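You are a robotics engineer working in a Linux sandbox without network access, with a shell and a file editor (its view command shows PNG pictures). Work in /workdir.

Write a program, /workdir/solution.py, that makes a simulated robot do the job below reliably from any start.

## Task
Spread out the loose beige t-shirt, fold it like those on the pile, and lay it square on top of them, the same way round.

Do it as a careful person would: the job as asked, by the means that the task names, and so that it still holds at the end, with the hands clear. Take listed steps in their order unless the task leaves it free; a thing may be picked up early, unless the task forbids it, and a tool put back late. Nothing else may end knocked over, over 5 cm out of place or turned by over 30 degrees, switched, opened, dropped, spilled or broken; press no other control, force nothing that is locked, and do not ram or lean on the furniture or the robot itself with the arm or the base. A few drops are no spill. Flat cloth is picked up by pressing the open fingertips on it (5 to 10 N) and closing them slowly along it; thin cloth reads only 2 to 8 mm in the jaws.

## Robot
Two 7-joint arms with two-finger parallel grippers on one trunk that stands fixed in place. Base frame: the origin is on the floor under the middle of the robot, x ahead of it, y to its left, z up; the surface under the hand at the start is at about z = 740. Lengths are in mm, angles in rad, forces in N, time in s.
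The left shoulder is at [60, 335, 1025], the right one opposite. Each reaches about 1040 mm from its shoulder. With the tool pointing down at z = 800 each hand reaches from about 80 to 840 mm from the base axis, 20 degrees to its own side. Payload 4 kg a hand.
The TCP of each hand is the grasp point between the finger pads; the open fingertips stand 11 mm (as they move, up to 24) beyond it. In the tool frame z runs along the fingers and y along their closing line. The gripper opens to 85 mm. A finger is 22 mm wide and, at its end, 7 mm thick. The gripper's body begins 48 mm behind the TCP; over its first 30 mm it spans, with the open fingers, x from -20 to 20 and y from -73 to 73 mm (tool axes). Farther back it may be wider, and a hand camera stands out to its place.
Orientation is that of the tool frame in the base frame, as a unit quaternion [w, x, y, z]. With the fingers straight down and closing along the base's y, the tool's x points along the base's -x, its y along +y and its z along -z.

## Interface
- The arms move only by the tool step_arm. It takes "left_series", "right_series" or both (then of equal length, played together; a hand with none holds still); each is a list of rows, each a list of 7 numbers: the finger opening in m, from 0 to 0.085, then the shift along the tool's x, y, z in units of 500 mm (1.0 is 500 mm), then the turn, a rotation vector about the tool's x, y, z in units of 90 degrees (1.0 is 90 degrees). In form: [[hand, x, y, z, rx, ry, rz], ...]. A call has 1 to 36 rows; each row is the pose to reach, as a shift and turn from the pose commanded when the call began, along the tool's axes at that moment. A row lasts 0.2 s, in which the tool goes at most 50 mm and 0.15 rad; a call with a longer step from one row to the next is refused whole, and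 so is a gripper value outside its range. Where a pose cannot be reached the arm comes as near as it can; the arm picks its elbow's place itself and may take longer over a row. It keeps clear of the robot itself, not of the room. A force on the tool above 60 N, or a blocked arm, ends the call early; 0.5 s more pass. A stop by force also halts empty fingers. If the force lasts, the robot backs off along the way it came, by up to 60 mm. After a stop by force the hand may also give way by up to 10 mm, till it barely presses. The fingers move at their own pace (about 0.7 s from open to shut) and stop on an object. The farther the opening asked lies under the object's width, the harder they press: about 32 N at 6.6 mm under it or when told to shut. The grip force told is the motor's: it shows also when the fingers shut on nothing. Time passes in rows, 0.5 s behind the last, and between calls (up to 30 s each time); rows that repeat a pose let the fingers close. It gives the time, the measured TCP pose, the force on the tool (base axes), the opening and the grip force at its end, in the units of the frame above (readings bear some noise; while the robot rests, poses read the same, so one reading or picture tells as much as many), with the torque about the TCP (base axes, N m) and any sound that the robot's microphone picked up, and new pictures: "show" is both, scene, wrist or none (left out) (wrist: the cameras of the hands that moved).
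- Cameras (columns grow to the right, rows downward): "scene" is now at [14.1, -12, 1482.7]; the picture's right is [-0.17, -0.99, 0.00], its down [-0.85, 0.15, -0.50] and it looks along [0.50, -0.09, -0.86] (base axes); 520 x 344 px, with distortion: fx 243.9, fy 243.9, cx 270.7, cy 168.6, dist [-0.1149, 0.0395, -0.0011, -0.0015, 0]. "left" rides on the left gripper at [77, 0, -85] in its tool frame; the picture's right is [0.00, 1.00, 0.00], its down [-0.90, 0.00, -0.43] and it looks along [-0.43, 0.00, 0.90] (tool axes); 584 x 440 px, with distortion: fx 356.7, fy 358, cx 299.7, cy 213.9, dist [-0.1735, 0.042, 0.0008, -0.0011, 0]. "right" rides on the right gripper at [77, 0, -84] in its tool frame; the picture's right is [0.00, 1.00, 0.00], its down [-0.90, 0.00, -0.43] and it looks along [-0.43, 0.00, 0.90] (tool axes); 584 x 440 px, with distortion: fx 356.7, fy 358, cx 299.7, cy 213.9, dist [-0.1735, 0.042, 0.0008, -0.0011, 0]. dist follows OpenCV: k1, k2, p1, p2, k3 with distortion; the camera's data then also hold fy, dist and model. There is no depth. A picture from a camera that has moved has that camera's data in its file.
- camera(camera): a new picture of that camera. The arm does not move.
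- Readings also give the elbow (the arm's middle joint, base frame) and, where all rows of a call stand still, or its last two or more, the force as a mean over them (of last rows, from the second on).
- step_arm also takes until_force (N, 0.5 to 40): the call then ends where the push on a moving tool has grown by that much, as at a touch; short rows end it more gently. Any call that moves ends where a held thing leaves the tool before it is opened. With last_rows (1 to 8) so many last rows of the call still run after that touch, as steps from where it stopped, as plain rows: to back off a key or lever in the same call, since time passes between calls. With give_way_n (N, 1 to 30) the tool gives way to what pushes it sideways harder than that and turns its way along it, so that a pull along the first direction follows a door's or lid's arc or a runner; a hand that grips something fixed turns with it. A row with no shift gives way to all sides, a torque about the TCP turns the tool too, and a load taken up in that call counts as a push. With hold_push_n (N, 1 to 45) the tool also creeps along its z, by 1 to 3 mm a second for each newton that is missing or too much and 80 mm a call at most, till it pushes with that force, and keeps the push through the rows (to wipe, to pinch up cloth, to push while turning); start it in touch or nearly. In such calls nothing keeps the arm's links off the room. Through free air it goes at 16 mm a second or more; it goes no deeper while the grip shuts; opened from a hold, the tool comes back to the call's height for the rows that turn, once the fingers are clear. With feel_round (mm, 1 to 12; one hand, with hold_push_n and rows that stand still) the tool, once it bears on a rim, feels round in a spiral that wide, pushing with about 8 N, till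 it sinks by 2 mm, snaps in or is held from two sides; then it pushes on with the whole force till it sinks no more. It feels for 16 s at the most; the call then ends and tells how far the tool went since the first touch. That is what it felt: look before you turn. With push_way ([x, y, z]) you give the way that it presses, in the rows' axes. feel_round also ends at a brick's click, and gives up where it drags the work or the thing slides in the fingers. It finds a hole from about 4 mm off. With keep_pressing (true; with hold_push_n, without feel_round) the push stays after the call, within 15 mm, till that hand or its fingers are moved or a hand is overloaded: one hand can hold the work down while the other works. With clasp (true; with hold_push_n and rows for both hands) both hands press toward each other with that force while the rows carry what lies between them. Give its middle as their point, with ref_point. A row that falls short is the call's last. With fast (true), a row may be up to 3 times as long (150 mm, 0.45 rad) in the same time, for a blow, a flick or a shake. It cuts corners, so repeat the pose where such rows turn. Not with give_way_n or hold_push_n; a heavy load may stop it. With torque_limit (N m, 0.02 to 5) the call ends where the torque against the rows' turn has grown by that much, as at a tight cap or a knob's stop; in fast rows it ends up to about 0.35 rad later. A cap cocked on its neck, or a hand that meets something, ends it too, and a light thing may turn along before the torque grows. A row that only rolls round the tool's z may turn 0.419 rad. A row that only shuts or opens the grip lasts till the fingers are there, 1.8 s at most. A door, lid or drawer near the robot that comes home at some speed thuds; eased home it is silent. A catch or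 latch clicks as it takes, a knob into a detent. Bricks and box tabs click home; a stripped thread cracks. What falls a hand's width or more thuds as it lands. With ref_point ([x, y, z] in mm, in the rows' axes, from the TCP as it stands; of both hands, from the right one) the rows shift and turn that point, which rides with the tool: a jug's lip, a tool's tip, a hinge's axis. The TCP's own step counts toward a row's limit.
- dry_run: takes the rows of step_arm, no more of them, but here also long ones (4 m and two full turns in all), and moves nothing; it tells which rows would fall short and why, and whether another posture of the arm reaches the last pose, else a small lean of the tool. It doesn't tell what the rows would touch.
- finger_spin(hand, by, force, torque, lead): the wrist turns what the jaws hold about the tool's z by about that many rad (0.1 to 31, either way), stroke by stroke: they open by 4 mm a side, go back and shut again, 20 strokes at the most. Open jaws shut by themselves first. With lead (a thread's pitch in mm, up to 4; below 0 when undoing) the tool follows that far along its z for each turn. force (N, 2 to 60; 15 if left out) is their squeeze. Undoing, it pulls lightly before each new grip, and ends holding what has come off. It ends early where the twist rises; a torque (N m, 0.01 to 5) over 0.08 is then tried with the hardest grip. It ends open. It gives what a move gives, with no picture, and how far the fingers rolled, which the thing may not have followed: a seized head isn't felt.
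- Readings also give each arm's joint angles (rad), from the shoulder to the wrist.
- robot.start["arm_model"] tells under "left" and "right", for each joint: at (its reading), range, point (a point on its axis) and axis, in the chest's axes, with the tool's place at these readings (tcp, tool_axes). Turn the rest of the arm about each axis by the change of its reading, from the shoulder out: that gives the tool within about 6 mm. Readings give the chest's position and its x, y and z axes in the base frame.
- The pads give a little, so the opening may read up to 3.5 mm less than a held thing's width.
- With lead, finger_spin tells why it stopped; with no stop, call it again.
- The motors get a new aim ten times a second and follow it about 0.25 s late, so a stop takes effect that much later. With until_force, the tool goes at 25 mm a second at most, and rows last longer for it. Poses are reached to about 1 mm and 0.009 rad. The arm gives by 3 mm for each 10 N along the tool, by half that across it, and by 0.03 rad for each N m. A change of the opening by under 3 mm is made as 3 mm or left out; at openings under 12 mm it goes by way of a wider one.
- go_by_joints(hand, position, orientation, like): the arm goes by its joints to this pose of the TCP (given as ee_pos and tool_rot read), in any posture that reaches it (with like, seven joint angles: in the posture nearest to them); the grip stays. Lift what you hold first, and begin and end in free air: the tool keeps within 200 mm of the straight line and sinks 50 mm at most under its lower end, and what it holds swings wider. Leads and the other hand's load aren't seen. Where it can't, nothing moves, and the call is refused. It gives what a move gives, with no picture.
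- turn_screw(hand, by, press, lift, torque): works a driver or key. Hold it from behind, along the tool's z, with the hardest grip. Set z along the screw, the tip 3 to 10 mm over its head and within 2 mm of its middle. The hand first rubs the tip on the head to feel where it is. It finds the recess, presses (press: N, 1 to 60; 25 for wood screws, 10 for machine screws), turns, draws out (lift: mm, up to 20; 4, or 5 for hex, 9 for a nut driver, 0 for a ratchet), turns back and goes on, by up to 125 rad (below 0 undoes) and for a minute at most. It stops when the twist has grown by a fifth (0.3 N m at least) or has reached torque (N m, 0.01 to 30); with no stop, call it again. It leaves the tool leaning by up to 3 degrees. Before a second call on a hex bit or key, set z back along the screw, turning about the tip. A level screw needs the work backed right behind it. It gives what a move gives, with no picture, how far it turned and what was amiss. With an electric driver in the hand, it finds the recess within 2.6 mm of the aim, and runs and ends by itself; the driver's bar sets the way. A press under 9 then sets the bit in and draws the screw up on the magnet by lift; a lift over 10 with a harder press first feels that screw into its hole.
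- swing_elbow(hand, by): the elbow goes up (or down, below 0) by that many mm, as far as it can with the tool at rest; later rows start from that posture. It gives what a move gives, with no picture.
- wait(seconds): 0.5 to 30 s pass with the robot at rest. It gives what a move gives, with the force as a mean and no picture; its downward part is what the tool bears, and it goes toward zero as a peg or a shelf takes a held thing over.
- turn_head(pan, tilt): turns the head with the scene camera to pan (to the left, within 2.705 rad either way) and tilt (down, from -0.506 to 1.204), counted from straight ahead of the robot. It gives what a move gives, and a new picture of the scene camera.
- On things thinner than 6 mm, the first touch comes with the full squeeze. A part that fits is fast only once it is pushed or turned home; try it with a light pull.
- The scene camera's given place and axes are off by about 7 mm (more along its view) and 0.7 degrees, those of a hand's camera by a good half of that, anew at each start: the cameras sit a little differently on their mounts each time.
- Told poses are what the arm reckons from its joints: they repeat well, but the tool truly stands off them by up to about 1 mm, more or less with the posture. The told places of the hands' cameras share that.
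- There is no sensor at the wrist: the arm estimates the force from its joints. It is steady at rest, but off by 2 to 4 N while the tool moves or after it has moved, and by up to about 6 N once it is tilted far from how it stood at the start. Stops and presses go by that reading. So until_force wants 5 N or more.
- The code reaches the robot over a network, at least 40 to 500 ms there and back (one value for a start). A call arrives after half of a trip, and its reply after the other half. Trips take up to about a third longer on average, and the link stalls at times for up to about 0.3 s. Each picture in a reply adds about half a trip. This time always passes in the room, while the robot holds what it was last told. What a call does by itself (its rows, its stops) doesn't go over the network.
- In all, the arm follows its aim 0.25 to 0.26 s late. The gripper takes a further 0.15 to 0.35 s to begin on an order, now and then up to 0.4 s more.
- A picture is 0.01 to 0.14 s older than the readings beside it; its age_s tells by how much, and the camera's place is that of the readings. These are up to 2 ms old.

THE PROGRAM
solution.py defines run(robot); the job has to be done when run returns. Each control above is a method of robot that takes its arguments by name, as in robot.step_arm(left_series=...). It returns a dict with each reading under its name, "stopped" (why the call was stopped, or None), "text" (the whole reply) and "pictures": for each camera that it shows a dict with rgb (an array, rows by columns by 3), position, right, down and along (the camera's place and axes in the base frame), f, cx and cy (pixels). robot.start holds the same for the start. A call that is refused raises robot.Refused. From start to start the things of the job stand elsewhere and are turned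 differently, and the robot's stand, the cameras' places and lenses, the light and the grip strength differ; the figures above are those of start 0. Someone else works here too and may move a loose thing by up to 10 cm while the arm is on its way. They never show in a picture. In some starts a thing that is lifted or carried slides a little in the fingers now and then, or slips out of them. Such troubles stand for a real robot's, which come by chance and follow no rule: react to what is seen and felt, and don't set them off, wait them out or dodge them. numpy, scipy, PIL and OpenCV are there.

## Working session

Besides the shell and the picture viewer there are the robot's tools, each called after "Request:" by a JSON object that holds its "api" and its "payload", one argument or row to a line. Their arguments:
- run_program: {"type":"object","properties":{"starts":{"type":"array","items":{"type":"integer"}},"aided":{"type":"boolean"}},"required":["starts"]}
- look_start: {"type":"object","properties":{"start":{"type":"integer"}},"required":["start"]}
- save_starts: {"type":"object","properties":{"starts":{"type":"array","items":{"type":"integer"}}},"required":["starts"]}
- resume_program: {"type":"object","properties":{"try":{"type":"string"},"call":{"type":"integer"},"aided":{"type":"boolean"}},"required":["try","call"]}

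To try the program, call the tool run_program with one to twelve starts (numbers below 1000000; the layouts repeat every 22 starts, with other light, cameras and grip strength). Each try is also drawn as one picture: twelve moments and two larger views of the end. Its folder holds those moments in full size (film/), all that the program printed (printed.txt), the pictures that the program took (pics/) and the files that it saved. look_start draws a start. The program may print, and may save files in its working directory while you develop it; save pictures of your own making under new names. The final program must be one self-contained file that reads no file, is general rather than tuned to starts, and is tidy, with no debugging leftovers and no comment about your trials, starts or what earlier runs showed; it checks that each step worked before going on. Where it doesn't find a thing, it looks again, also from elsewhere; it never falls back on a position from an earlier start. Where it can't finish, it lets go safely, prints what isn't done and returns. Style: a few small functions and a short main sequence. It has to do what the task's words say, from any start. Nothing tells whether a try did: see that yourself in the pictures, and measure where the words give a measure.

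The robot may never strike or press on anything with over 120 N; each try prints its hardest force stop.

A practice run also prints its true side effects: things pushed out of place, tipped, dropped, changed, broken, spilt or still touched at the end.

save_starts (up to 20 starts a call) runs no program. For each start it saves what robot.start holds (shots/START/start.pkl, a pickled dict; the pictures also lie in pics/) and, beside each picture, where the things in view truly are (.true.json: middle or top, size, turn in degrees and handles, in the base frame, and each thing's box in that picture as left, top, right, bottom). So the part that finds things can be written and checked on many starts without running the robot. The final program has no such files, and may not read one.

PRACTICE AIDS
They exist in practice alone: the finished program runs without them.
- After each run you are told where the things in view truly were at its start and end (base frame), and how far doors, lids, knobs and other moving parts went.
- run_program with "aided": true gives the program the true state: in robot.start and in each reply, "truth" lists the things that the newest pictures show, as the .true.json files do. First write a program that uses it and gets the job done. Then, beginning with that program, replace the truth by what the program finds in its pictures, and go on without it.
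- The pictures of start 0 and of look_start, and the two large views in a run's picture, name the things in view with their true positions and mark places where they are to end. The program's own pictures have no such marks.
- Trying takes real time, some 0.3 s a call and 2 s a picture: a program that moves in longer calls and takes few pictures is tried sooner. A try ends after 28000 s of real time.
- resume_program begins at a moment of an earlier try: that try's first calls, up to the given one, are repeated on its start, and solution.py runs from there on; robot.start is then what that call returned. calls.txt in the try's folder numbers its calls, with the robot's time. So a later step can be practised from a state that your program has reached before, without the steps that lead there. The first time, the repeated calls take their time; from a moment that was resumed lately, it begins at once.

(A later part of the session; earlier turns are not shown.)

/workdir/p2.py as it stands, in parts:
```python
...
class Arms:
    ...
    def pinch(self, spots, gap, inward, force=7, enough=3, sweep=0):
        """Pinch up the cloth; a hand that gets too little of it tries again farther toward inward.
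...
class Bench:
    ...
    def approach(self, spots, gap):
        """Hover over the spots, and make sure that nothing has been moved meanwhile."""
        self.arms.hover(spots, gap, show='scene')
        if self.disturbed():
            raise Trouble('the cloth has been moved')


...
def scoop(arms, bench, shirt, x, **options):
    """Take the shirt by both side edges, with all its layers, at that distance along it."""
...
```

View /workdir/pics/s.png

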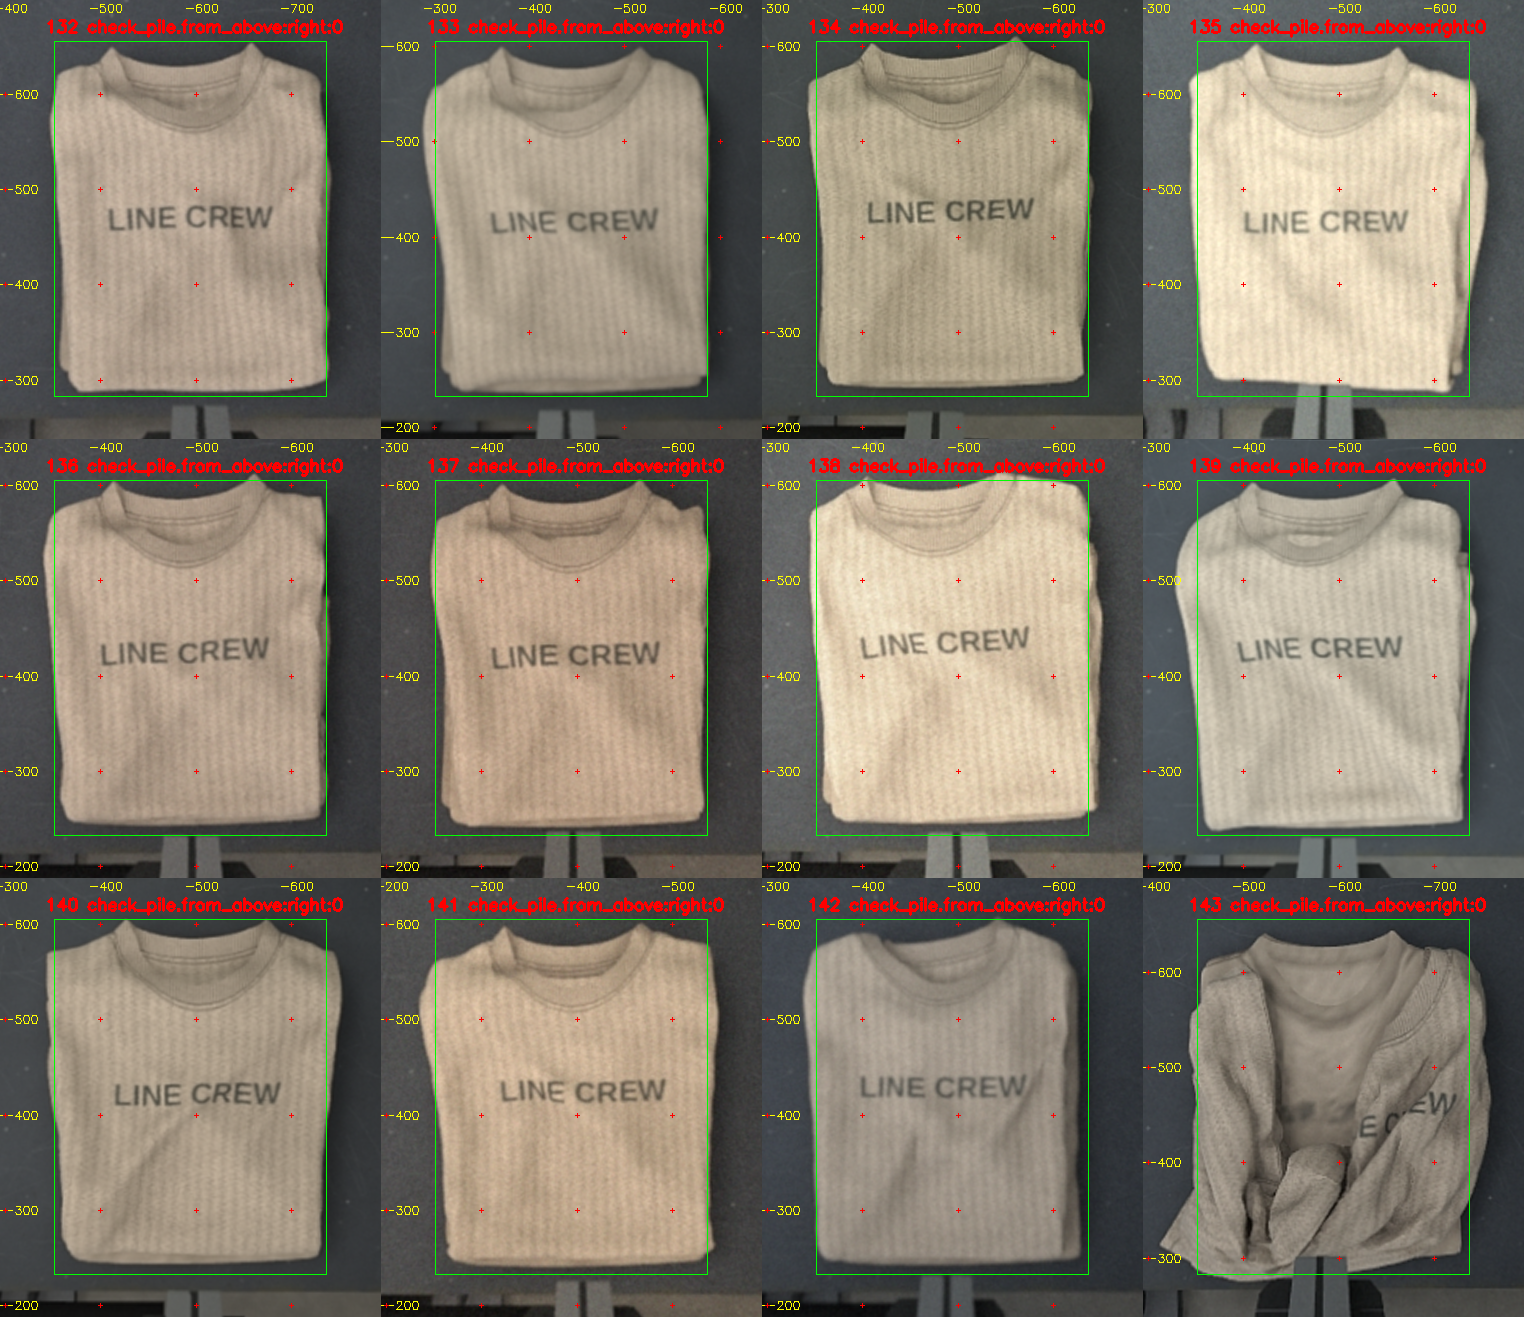

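```bash
cd /workdir && grep -n "fold_in_half\|lay_on_pile\|SEE" runs/033_start143/log.txt | sed 's/J\[[^]]*\]//g' | cut -c1-210 | tail -52; python tg.py 33 "lay_on_pile.from_above:right:1" 20,520,-210,210 1.3 6
```

```text
16:SEE heaped 3.9 [ 651.8 -133.2] -0.9 {'hem': 334, 'sleeve': 173} far 946.0 top 764.0 pile [ 471.5 -590.5] [361.2 280.7] 0.9
27:SEE heaped 3.4 [866.1 -98. ] -0.0 {'hem': 333, 'sleeve': 180} far 946.0 top 764.0 pile [ 471.5 -590.5] [361.2 280.7] 0.9
38:SEE hem up 6.7 [ 879.  -114.9] 3.2 {'hem': 333} far 946.0 top 764.0 pile [ 471.5 -590.5] [361.2 280.7] 0.9
60:SEE flat 8.4 [ 842.5 -113.9] 2.9 {'end': 624} far 946.0 top 764.0 pile [ 471.5 -590.5] [361.2 280.7] 0.9
71:SEE flat 8.8 [ 908.3 -103.1] 0.9 {'end': 675} far 946.0 top 764.0 pile [ 471.5 -590.5] [361.2 280.7] 0.9
86:SEE left folded 4.8 [909.3  23.3] 0.1 {'left': 110, 'end': 665} far 946.0 top 764.0 pile [ 471.5 -590.5] [361.2 280.7] 0.9
101:SEE strip 7.7 [912.  -27.7] 0.4 {'left': 141, 'right': 112, 'end': 656} far 946.0 top 764.0 pile [ 471.5 -590.5] [361.2 280.7] 0.9
102:[96] fold_in_half.scoop.approach.hover t=241.0 real=4 l:[586, 103, 815] F[-2, -1, -1] g50.0  r:[586, -122, 816] F[-1, 0, -2] g50.0  
103:[97] fold_in_half.scoop.pinch.press.hover t=242.8 real=1 l:[587, 102, 779] F[1, -1, -1] g50.0  r:[587, -122, 779] F[0, 1, 0] g50.0  
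104:[98] fold_in_half.scoop.pinch.press.grip t=244.1 real=7 l:[587, 98, 772] F[0, 0, 4] g50.3  r:[588, -119, 772] F[-3, -5, 5] g50.7  
105:[99] fold_in_half.scoop.pinch.shift t=244.9 real=4 l:[588, 93, 772] F[-1, 3, 4] g50.3  r:[589, -115, 772] F[0, -4, 3] g50.7  
106:[100] fold_in_half.scoop.pinch.grip t=247.3 real=23 l:[587, 92, 769] F[-2, 2, 5] g28.6  r:[588, -112, 771] F[3, -2, 6] g27.9  
107:[101] fold_in_half.scoop.pinch.grip t=249.4 real=25 l:[587, 88, 767] F[-1, 0, 7] g3.7  r:[587, -110, 766] F[-1, -2, 6] g2.7  
108:[102] fold_in_half.scoop.pinch.release.grip t=251.2 real=18 l:[587, 88, 767] F[-1, 0, 7] g3.7  r:[587, -109, 766] F[0, 0, 2] g51.7  
109:[103] fold_in_half.scoop.pinch.release.shift t=252.7 real=14 l:[587, 88, 767] F[-1, 0, 7] g3.7  r:[586, -107, 806] F[2, 1, -2] g50.3  
110:[104] fold_in_half.scoop.pinch.hover t=253.5 real=7 l:[587, 88, 767] F[-1, -1, 7] g3.7  r:[588, -112, 815] F[2, 1, -2] g50.3  
111:[105] fold_in_half.scoop.pinch.press.hover t=255.1 real=12 l:[587, 88, 767] F[-1, -1, 7] g3.7  r:[587, -111, 779] F[0, 1, -2] g50.3  
112:[106] fold_in_half.scoop.pinch.press.grip t=256.4 real=11 l:[587, 88, 767] F[0, -1, 7] g3.7  r:[588, -113, 771] F[-2, -1, 6] g51.3  
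113:[107] fold_in_half.scoop.pinch.shift t=257.2 real=9 l:[587, 88, 767] F[-1, -1, 7] g3.7  r:[588, -109, 772] F[-4, -6, 9] g51.3  
114:[108] fold_in_half.scoop.pinch.grip t=259.0 real=16 l:[587, 88, 767] F[0, -1, 7] g3.7  r:[588, -106, 770] F[-2, -3, 7] g28.6  
115:[109] fold_in_half.scoop.pinch.grip t=260.9 real=20 l:[587, 88, 767] F[-1, -1, 7] g3.7  r:[589, -103, 767] F[1, 1, 7] g3.7  
116:[110] fold_in_half.shift t=267.9 real=107 l:[326, 93, 781] F[2, -1, 0] g3.1  r:[328, -113, 783] F[0, 0, -1] g3.1  
117:[111] fold_in_half.comb_out.grip t=269.3 real=21 l:[326, 93, 781] F[2, 0, -2] g30.3  r:[328, -113, 782] F[0, 2, -2] g30.3  
118:[112] fold_in_half.comb_out.shift t=271.4 real=22 l:[325, 153, 841] F[1, -2, -2] g30.3  r:[328, -172, 842] F[0, 0, -1] g30.3  
124:SEE folded 8.2 [642.9 -22. ] -2.9 {'left': 139, 'right': 135, 'end': 328} far 946.0 top 764.0 pile [ 471.5 -590.5] [361.2 280.7] 0.9
125:[118] lay_on_pile.from_above t=283.4 real=4 l:[560, 480, 1120] F[-2, -1, -1] g30.3  r:[408, -590, 1263] F[-1, 3, -2] g0.0  
126:[119] lay_on_pile.from_above t=287.5 real=6 l:[560, 480, 1119] F[-1, 0, -1] g30.3  r:[430, -13, 1260] F[-3, 1, -1] g0.0  
127:[120] lay_on_pile.scoop.approach.hover t=291.3 real=4 l:[576, 114, 815] F[-2, 0, -1] g50.3  r:[563, -145, 814] F[2, 0, -1] g50.0  
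128:[121] lay_on_pile.scoop.pinch.press.hover t=293.0 real=12 l:[576, 113, 780] F[-1, -2, -1] g50.3  r:[562, -148, 779] F[-1, 2, -2] g50.0  
129:[122] lay_on_pile.scoop.pinch.press.grip t=294.3 real=15 l:[576, 110, 772] F[-1, 0, 4] g50.3  r:[563, -144, 772] F[-3, -2, 4] g50.3  
130:[123] lay_on_pile.scoop.pinch.shift t=295.5 real=12 l:[575, 89, 772] F[0, 2, 2] g50.3  r:[564, -122, 773] F[0, -1, -3] g50.0  
131:[124] lay_on_pile.scoop.pinch.grip t=297.9 real=29 l:[574, 86, 769] F[-1, 1, 4] g26.5  r:[564, -121, 771] F[0, -1, 4] g27.5  
132:[125] lay_on_pile.scoop.pinch.grip t=300.2 real=65 l:[574, 81, 771] F[-3, -4, 8] g9.2  r:[563, -118, 766] F[-1, -1, 5] g6.1  
133:[126] lay_on_pile.carry t=304.7 real=86 l:[404, 97, 1104] F[0, -2, -2] g8.8  r:[392, -117, 1107] F[-2, 1, -2] g6.1  
134:[127] lay_on_pile.carry t=309.1 real=90 l:[570, 89, 785] F[0, -1, 0] g8.8  r:[558, -124, 785] F[-2, 1, -1] g6.1  
143:SEE folded 7.1 [643.7 -25.5] 0.9 {'left': 180, 'right': 122, 'end': 308} far 946.0 top 764.0 pile [ 471.1 -590.6] [361.5 281. ] 0.7
144:[136] lay_on_pile.from_above t=325.2 real=2 l:[560, 480, 1120] F[-2, -2, 0] g39.4  r:[408, -591, 1264] F[0, 0, -2] g0.0  
145:[137] lay_on_pile.from_above t=329.5 real=7 l:[560, 480, 1120] F[-1, -2, 0] g39.4  r:[440, 1, 1262] F[0, 0, -1] g0.0  
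146:[138] lay_on_pile.scoop.approach.hover t=333.3 real=4 l:[565, 138, 816] F[-1, 0, -2] g49.6  r:[572, -129, 814] F[1, 0, -2] g50.3  
147:[139] lay_on_pile.scoop.pinch.press.hover t=335.7 real=16 l:[564, 136, 779] F[1, -2, 0] g49.6  r:[572, -131, 780] F[1, 2, -2] g50.3  
148:[140] lay_on_pile.scoop.pinch.press.grip t=337.2 real=15 l:[564, 131, 772] F[-2, 1, 4] g50.0  r:[572, -128, 772] F[-3, -3, 6] g50.7  
149:[141] lay_on_pile.scoop.pinch.shift t=338.4 real=14 l:[565, 110, 772] F[-1, 0, -1] g49.6  r:[571, -106, 773] F[0, 0, -2] g50.3  
150:[142] lay_on_pile.scoop.pinch.grip t=344.5 real=72 l:[566, 108, 769] F[-1, 1, 6] g25.8  r:[571, -104, 768] F[-1, -3, 4] g27.9  
151:[143] lay_on_pile.scoop.pinch.grip t=346.5 real=26 l:[566, 104, 769] F[-1, -3, 7] g5.1  r:[571, -103, 766] F[1, -3, 6] g6.5  
152:[144] lay_on_pile.carry t=350.4 real=59 l:[402, 105, 1097] F[0, -1, -3] g4.8  r:[406, -116, 1097] F[0, 2, -4] g6.5  
153:[145] lay_on_pile.carry t=362.4 real=107 l:[535, -485, 834] F[0, -1, 0] g4.8  r:[542, -705, 832] F[-1, 0, 0] g6.5  
154:[146] lay_on_pile.carry t=363.1 real=8 l:[542, -486, 812] F[0, -1, -1] g4.8  r:[544, -708, 813] F[1, 1, 1] g6.5  
155:[147] lay_on_pile.comb_out.grip t=364.5 real=11 l:[542, -485, 812] F[-1, -1, 1] g29.9  r:[545, -707, 813] F[2, 1, 2] g30.9  
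156:[148] lay_on_pile.comb_out.shift t=367.4 real=17 l:[542, -425, 870] F[0, -1, -3] g29.9  r:[543, -768, 872] F[-1, 1, -3] g30.3  
```

View /workdir/pics/s.png

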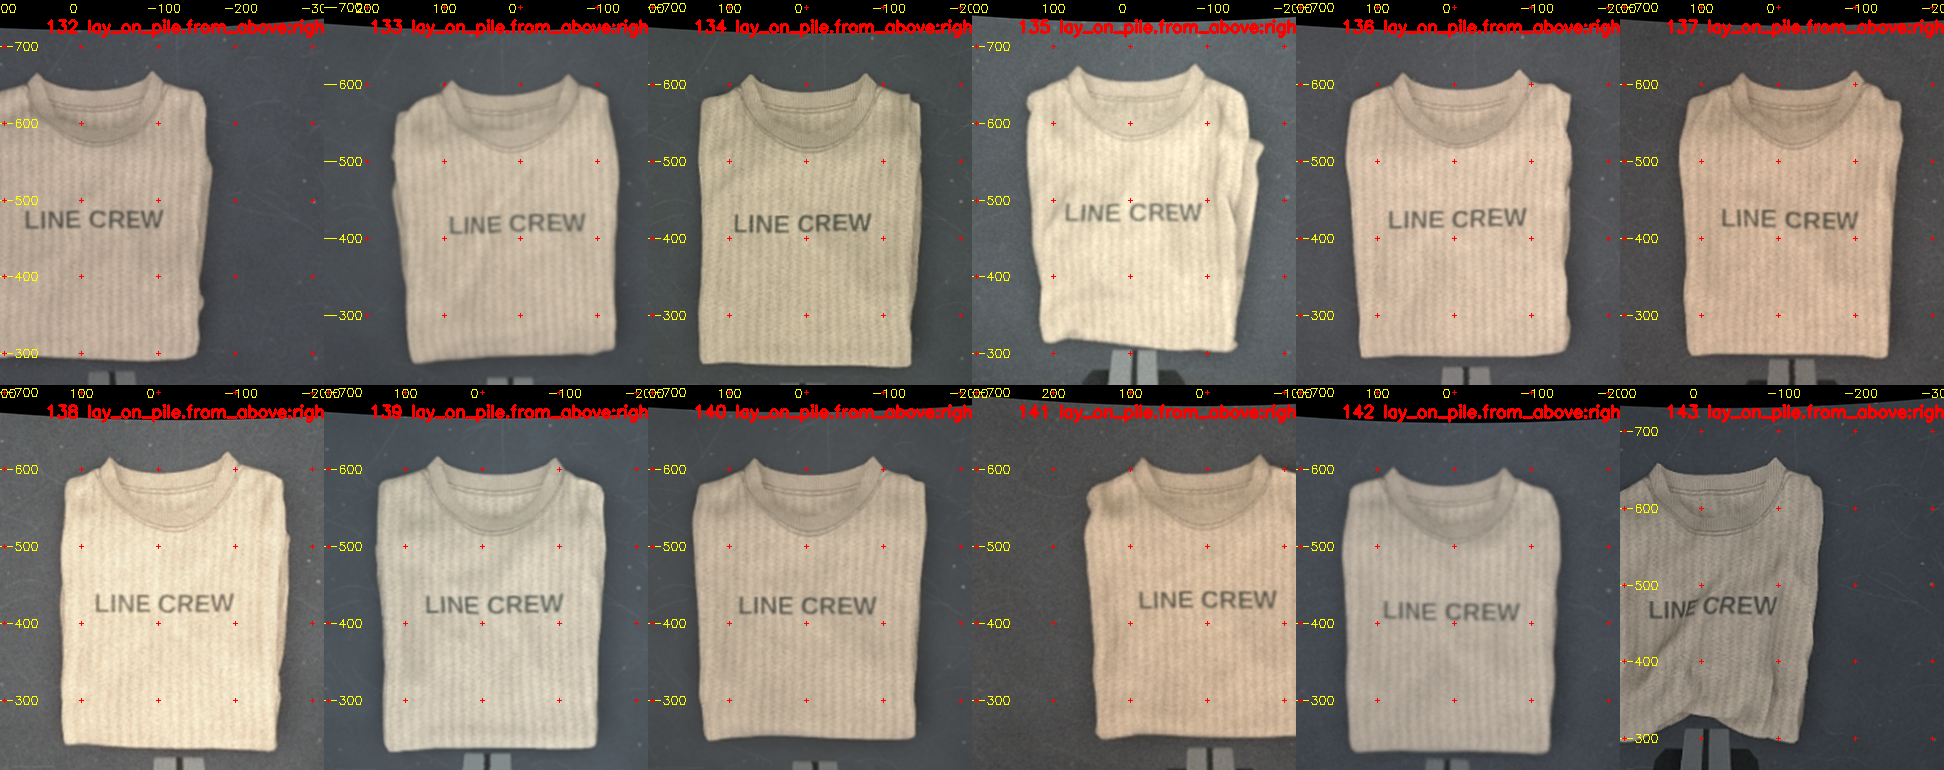

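```bash
cd /workdir && for r in runs/033_*; do echo "${r##*start}: $(grep 'SEE strip' $r/log.txt | cut -c10-85) half: $(grep -E 'fold_in_half.scoop.pinch.grip|fold_in_half.shift' $r/log.txt | grep -oE ' g[0-9]\.[0-9]+' | tr -d '\n') | pile: $(grep -E 'lay_on_pile.scoop.pinch.grip' $r/log.txt | grep -oE ' g(1?[0-9])\.[0-9]+' | tr -d '\n') | side $(grep -E 'fold_side.pinch.grip' $r/log.txt | grep -oE ' g(1?[0-9])\.[0-9]+' | tr -d '\n')"; done; python tg.py 33 "strip" -30,740,-200,200 2.3 12
```

```text
132:  3.6 [916.  -27.1] -0.4 {'left': 134, 'right': 131, 'end': 670} far 948.0 to half:  g3.5 g3.5 g3.5 g3.5 | pile:  g8.5 g8.5 | side  g3.5 g4.0 g3.5 g3.5
133:  3.2 [866.   11.8] 1.1 {'left': 139, 'right': 126, 'end': 670} far 900.0 top half:  g3.6 g3.6 g3.6 g3.2 | pile:  g9.2 g9.2 | side  g8.0 g3.6 g4.4 g3.6
134:  3.8 [859.6  -7.8] -0.1 {'left': 133, 'right': 132, 'end': 668} far 896.0 to half:  g3.9 g4.3 g3.9 g4.3 | pile:  g7.4 g11.3 | side  g4.7 g5.1 g3.5 g4.7
135:  4.0 [919.9  -6. ] -0.6 {'left': 132, 'right': 132, 'end': 663} far 950.0 to half:  g2.4 g3.6 g3.6 g2.4 g3.6 g3.6 g2.4 g3.6 g2.4 g3.6 | pile:  g6.0 g7.6 | side  g4.1 g3.2 g4.1 g3.6
136:  3.9 [866.1 -12. ] 0.7 {'left': 140, 'right': 125, 'end': 673} far 896.0 top half:  g3.6 g3.6 g3.1 g3.6 | pile:  g8.4 g8.8 | side  g3.6 g4.0 g4.4 g4.0
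137:  3.2 [866.9 -29.1] -0.4 {'left': 141, 'right': 120, 'end': 669} far 900.0 to half:  g3.7 g3.7 g3.7 g3.7 | pile:  g9.2 g10.5 | side  g4.1 g5.1 g4.1 g5.4
138:  4.1 [860.1 -14.5] -0.3 {'left': 132, 'right': 137, 'end': 672} far 898.0 to half:  g3.2 g4.4 g3.2 g4.0 | pile:  g9.6 g10.4 | side  g4.4 g4.0 g3.6 g4.0
139:  3.5 [866.7 -13. ] 0.8 {'left': 142, 'right': 129, 'end': 675} far 900.0 top half:  g3.6 g7.3 g3.6 g3.6 | pile:  g10.4 g7.5 | side  g3.9 g4.4 g3.9 g3.6
140:  3.0 [865.9 -12.7] -0.3 {'left': 141, 'right': 127, 'end': 672} far 900.0 to half:  g3.6 g4.0 g3.6 g4.0 | pile:  g10.8 g9.2 | side  g4.0 g3.6 g5.2 g4.0
141:  4.8 [871.2  18. ] 1.1 {'left': 139, 'right': 131, 'end': 669} far 900.0 top half:  g4.0 g4.4 g3.6 g4.0 | pile:  g11.2 g8.8 | side  g6.4 g4.4 g4.4 g4.4
142:  4.2 [859.7  -3.4] -0.9 {'left': 131, 'right': 133, 'end': 666} far 900.0 to half:  g3.6 g3.6 g3.1 g3.1 | pile:  g8.1 g4.7 g8.1 g8.1 g7.5 | side  g3.9 g3.1 g3.9 g3.6
143:  7.7 [912.  -27.7] 0.4 {'left': 141, 'right': 112, 'end': 656} far 946.0 top half:  g3.7 g2.7 g3.7 g3.7 g3.7 g3.1 g3.1 | pile:  g9.2 g6.1 g5.1 g6.5 | side  g3.7 g3.1 g3.1 g4.1
```

View /workdir/pics/s.png

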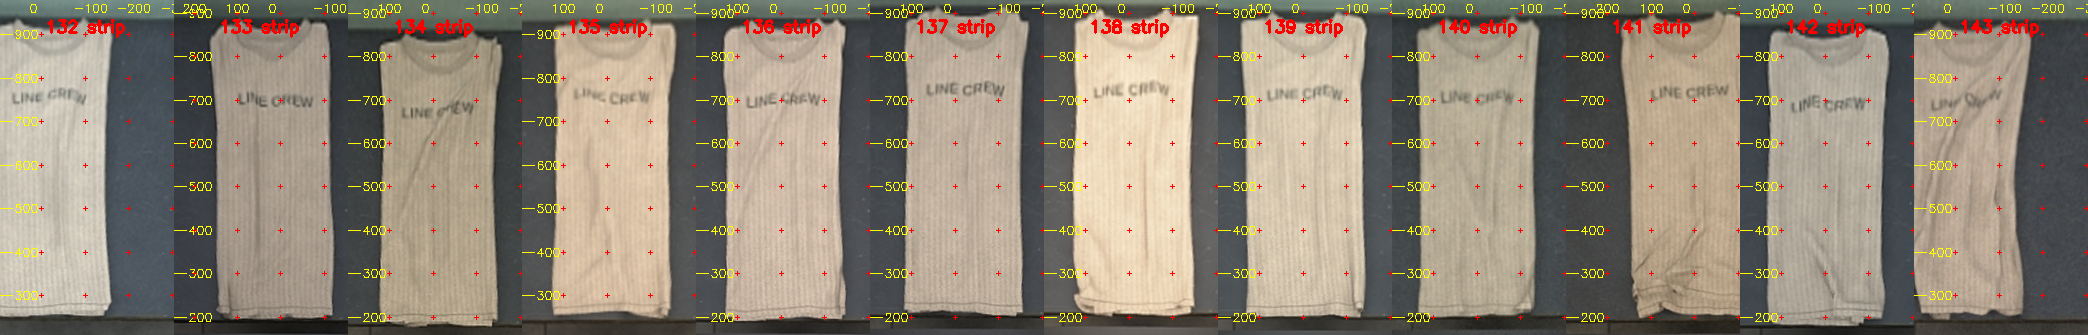

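```bash
cd /workdir && python tg.py 33 "flat:scene:1,left folded,right folded,strip" -60,740,-400,400 1.7 3 141,143 && grep -n "fold_side" runs/033_start143/log.txt | sed 's/J\[[^]]*\]//g' | cut -c1-170
```

```text
72:[68] fold_side.hover t=165.9 real=3 l:[560, 480, 1120] F[0, -1, 0] g39.4  r:[290, -1, 901] F[-2, 2, 0] g66.0  
73:[69] fold_side.approach.hover t=169.6 real=3 l:[854, 10, 816] F[0, 0, -1] g65.6  r:[293, -2, 816] F[0, -1, -3] g66.0  
74:[70] fold_side.pinch.press.hover t=171.3 real=5 l:[857, 13, 771] F[0, -1, 1] g65.6  r:[291, -1, 771] F[0, 0, -1] g66.0  
75:[71] fold_side.pinch.press.grip t=172.7 real=9 l:[860, 13, 763] F[-1, -1, 1] g66.0  r:[288, -1, 760] F[0, 0, 3] g66.0  
76:[72] fold_side.pinch.grip t=175.4 real=28 l:[862, 10, 767] F[-2, -1, 6] g27.5  r:[288, 0, 766] F[0, 2, 6] g27.5  
77:[73] fold_side.pinch.grip t=178.0 real=31 l:[863, 10, 768] F[1, -2, 7] g3.7  r:[289, -1, 767] F[1, -2, 9] g3.1  
78:[74] fold_side.shift t=184.2 real=85 l:[864, 115, 771] F[0, -4, 4] g3.7  r:[281, 102, 770] F[2, -3, 3] g3.1  
79:[75] fold_side.release.grip t=186.5 real=25 l:[863, 114, 772] F[0, 0, 0] g24.8  r:[281, 102, 772] F[2, -1, -1] g25.2  
80:[76] fold_side.release.shift t=187.6 real=11 l:[864, 115, 856] F[-1, -1, 1] g24.8  r:[280, 101, 859] F[1, 1, -3] g25.2  
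87:[82] fold_side.hover t=202.3 real=5 l:[299, -116, 901] F[1, 1, 0] g66.3  r:[560, -480, 1120] F[0, 2, -1] g25.2  
88:[83] fold_side.approach.hover t=206.2 real=5 l:[294, -114, 815] F[0, -1, 2] g66.0  r:[860, -118, 816] F[-2, 1, 0] g66.0  
89:[84] fold_side.pinch.press.hover t=208.7 real=12 l:[295, -114, 772] F[0, -2, 1] g66.3  r:[861, -118, 771] F[-2, 0, -1] g66.0  
90:[85] fold_side.pinch.press.grip t=210.0 real=13 l:[292, -113, 764] F[0, -2, 0] g66.0  r:[864, -117, 764] F[-2, 1, 5] g66.0  
91:[86] fold_side.pinch.grip t=212.4 real=25 l:[292, -115, 766] F[0, -1, 8] g27.5  r:[866, -120, 768] F[-3, 0, 6] g28.6  
92:[87] fold_side.pinch.grip t=218.0 real=66 l:[292, -115, 766] F[-2, 1, 10] g3.1  r:[866, -120, 769] F[1, -1, 6] g4.1  
93:[88] fold_side.shift t=223.6 real=70 l:[284, -138, 768] F[0, 1, 3] g3.1  r:[868, -142, 770] F[-1, 4, 2] g4.1  
94:[89] fold_side.release.grip t=224.9 real=16 l:[284, -139, 768] F[0, -2, 2] g24.8  r:[869, -145, 769] F[-2, 0, 4] g25.2  
95:[90] fold_side.release.shift t=226.0 real=10 l:[284, -138, 857] F[1, -1, 0] g25.2  r:[868, -143, 857] F[-1, 0, 0] g25.2  
```

View /workdir/pics/s.png

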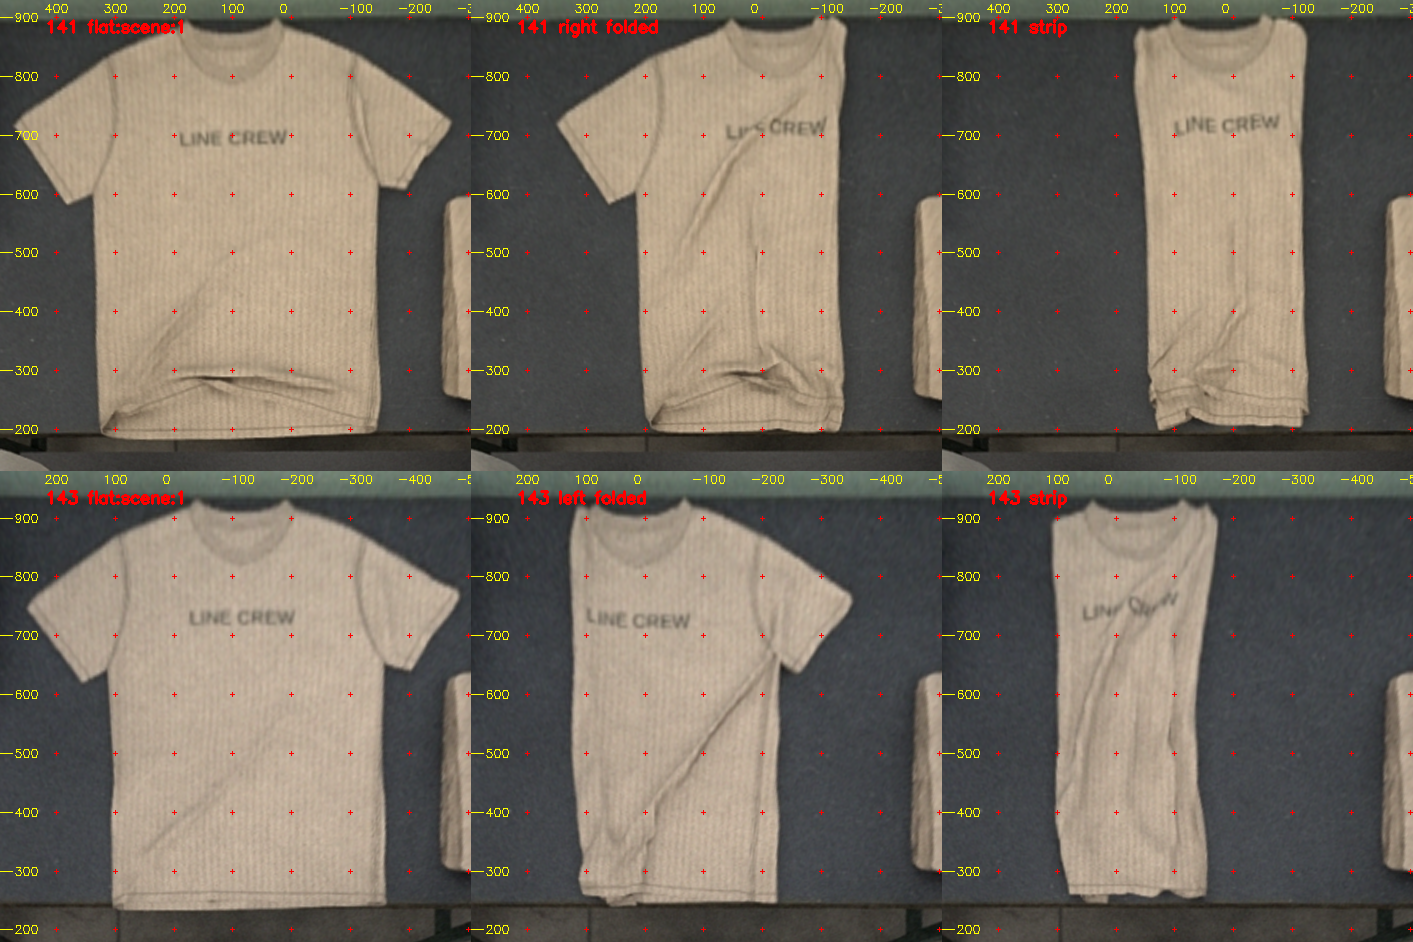

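```bash
cd /workdir && python - <<'E'
import re,glob
for r in sorted(glob.glob('runs/033_*')):
    L=open(r+'/log.txt').read().split('\n')
    def ys(tag,k=-1):
        l=[x for x in L if re.search(r'\] '+tag+' ',x)][k]
        a=re.findall(r'[lr]:\[(-?\d+), (-?\d+), (-?\d+)\] F\[(-?\d+), (-?\d+)',l); return int(a[0][1])-int(a[1][1]),int(a[0][4]),int(a[1][4])
    s=[x for x in L if x.startswith('SEE strip')][0]; w=sum(map(int,re.findall(r"'(?:left|right)': (\d+)",s)))
    f=[x for x in L if x.startswith('SEE folded')][0]
    print(r[-3:],'strip',w,'hover',ys('fold_in_half.scoop.approach.hover')[0],'grip',ys('fold_in_half.scoop.pinch.grip')[0],'end',ys('fold_in_half.shift'),'| pile hover',ys('lay_on_pile.scoop.approach.hover',0)[0],'grip',ys('lay_on_pile.scoop.pinch.grip')[0],'lift',ys('lay_on_pile.carry',0), f[11:80])
E
python tg.py 33 "lay_on_pile.carry:scene:0,folded:scene:1,lay_on_pile.from_above:right:3,lay_on_pile.carry:scene:1" raw 1 4 143,142
```

```text
132 strip 265 hover 246 grip 221 end (236, 0, 1) | pile hover 274 grip 207 lift (223, -3, 2) 4.0 [644.3 -20.4] -0.3 {'left': 134, 'right': 143, 'end': 345} far 94
133 strip 265 hover 249 grip 220 end (237, -3, 0) | pile hover 273 grip 211 lift (225, -5, 1) 3.9 [590.3   9.6] 2.1 {'left': 151, 'right': 127, 'end': 337} far 900
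134 strip 265 hover 250 grip 221 end (235, -4, 2) | pile hover 272 grip 208 lift (219, -5, 1) 2.8 [588.2  -7.2] -0.7 {'left': 136, 'right': 143, 'end': 347} far 89
135 strip 264 hover 248 grip 207 end (223, 1, 0) | pile hover 282 grip 215 lift (228, 1, 3) 6.8 [650.2  -5.2] 0.9 {'left': 136, 'right': 146, 'end': 345} far 950
136 strip 265 hover 248 grip 221 end (235, -2, 1) | pile hover 274 grip 212 lift (225, -4, 1) 4.4 [591.2 -10.4] 0.8 {'left': 142, 'right': 135, 'end': 345} far 896
137 strip 261 hover 244 grip 220 end (235, -3, 4) | pile hover 274 grip 205 lift (217, -2, 2) 3.9 [593.4 -26.5] -0.8 {'left': 143, 'right': 127, 'end': 341} far 90
138 strip 269 hover 252 grip 227 end (242, -1, 1) | pile hover 274 grip 212 lift (225, -2, 3) 3.7 [588.9 -14.5] -0.4 {'left': 136, 'right': 148, 'end': 351} far 89
139 strip 271 hover 255 grip 228 end (240, 0, 1) | pile hover 282 grip 219 lift (232, -2, 2) 3.4 [593.5 -19.8] 0.4 {'left': 148, 'right': 136, 'end': 354} far 900
140 strip 268 hover 248 grip 223 end (238, -2, 1) | pile hover 287 grip 226 lift (241, -4, 1) 3.7 [593.2  -7.3] -0.2 {'left': 147, 'right': 139, 'end': 338} far 90
141 strip 270 hover 248 grip 224 end (237, 0, 1) | pile hover 284 grip 228 lift (241, -1, 2) 4.2 [598.1   6.2] 0.4 {'left': 148, 'right': 138, 'end': 340} far 900
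142 strip 264 hover 247 grip 222 end (236, -2, 4) | pile hover 268 grip 204 lift (217, 1, 2) 3.5 [587.4   7.5] -0.9 {'left': 133, 'right': 141, 'end': 349} far 90
143 strip 253 hover 225 grip 191 end (206, -1, 0) | pile hover 259 grip 207 lift (214, -2, 1) 8.2 [642.9 -22. ] -2.9 {'left': 139, 'right': 135, 'end': 328} far 94
```

View /workdir/pics/s.png

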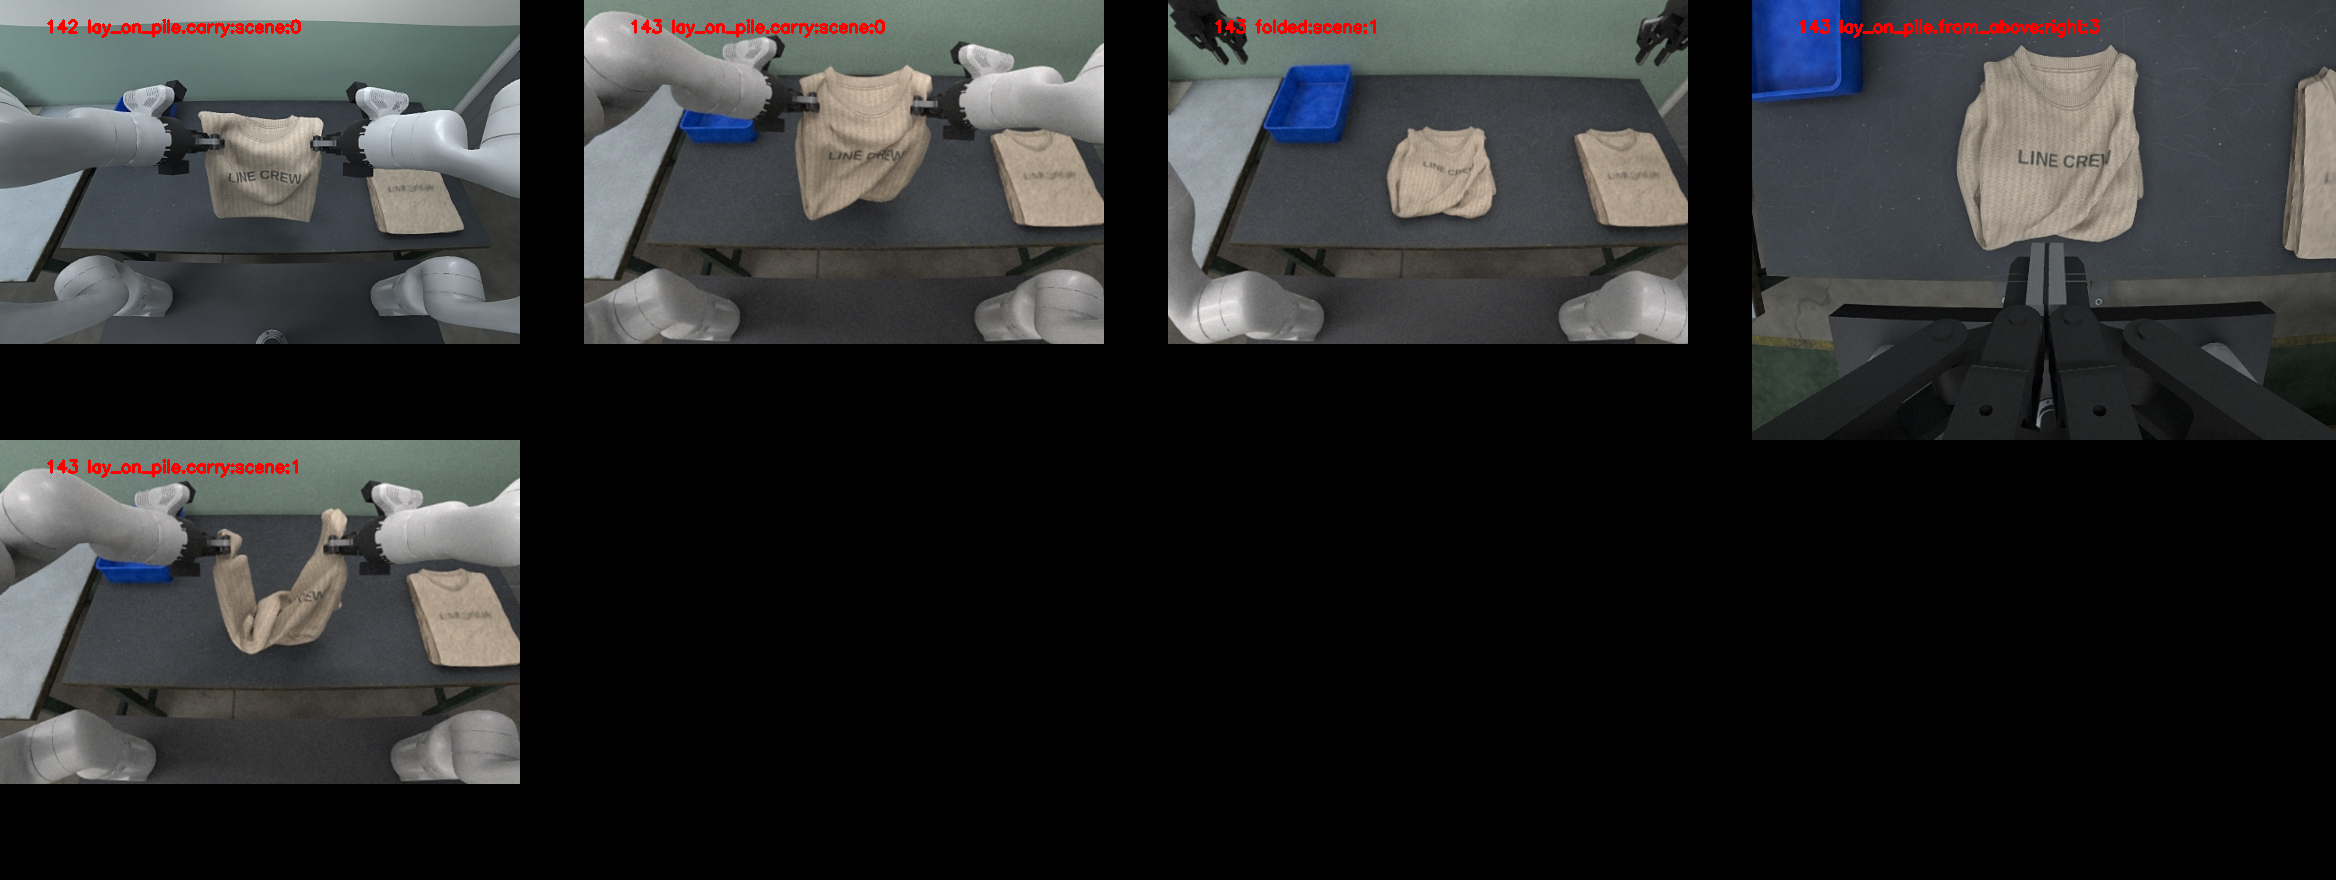

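```bash
cd /workdir && python tg.py 33 "left folded,right folded" -30,740,-400,400 2.3 6
```

```text
(no output)
```

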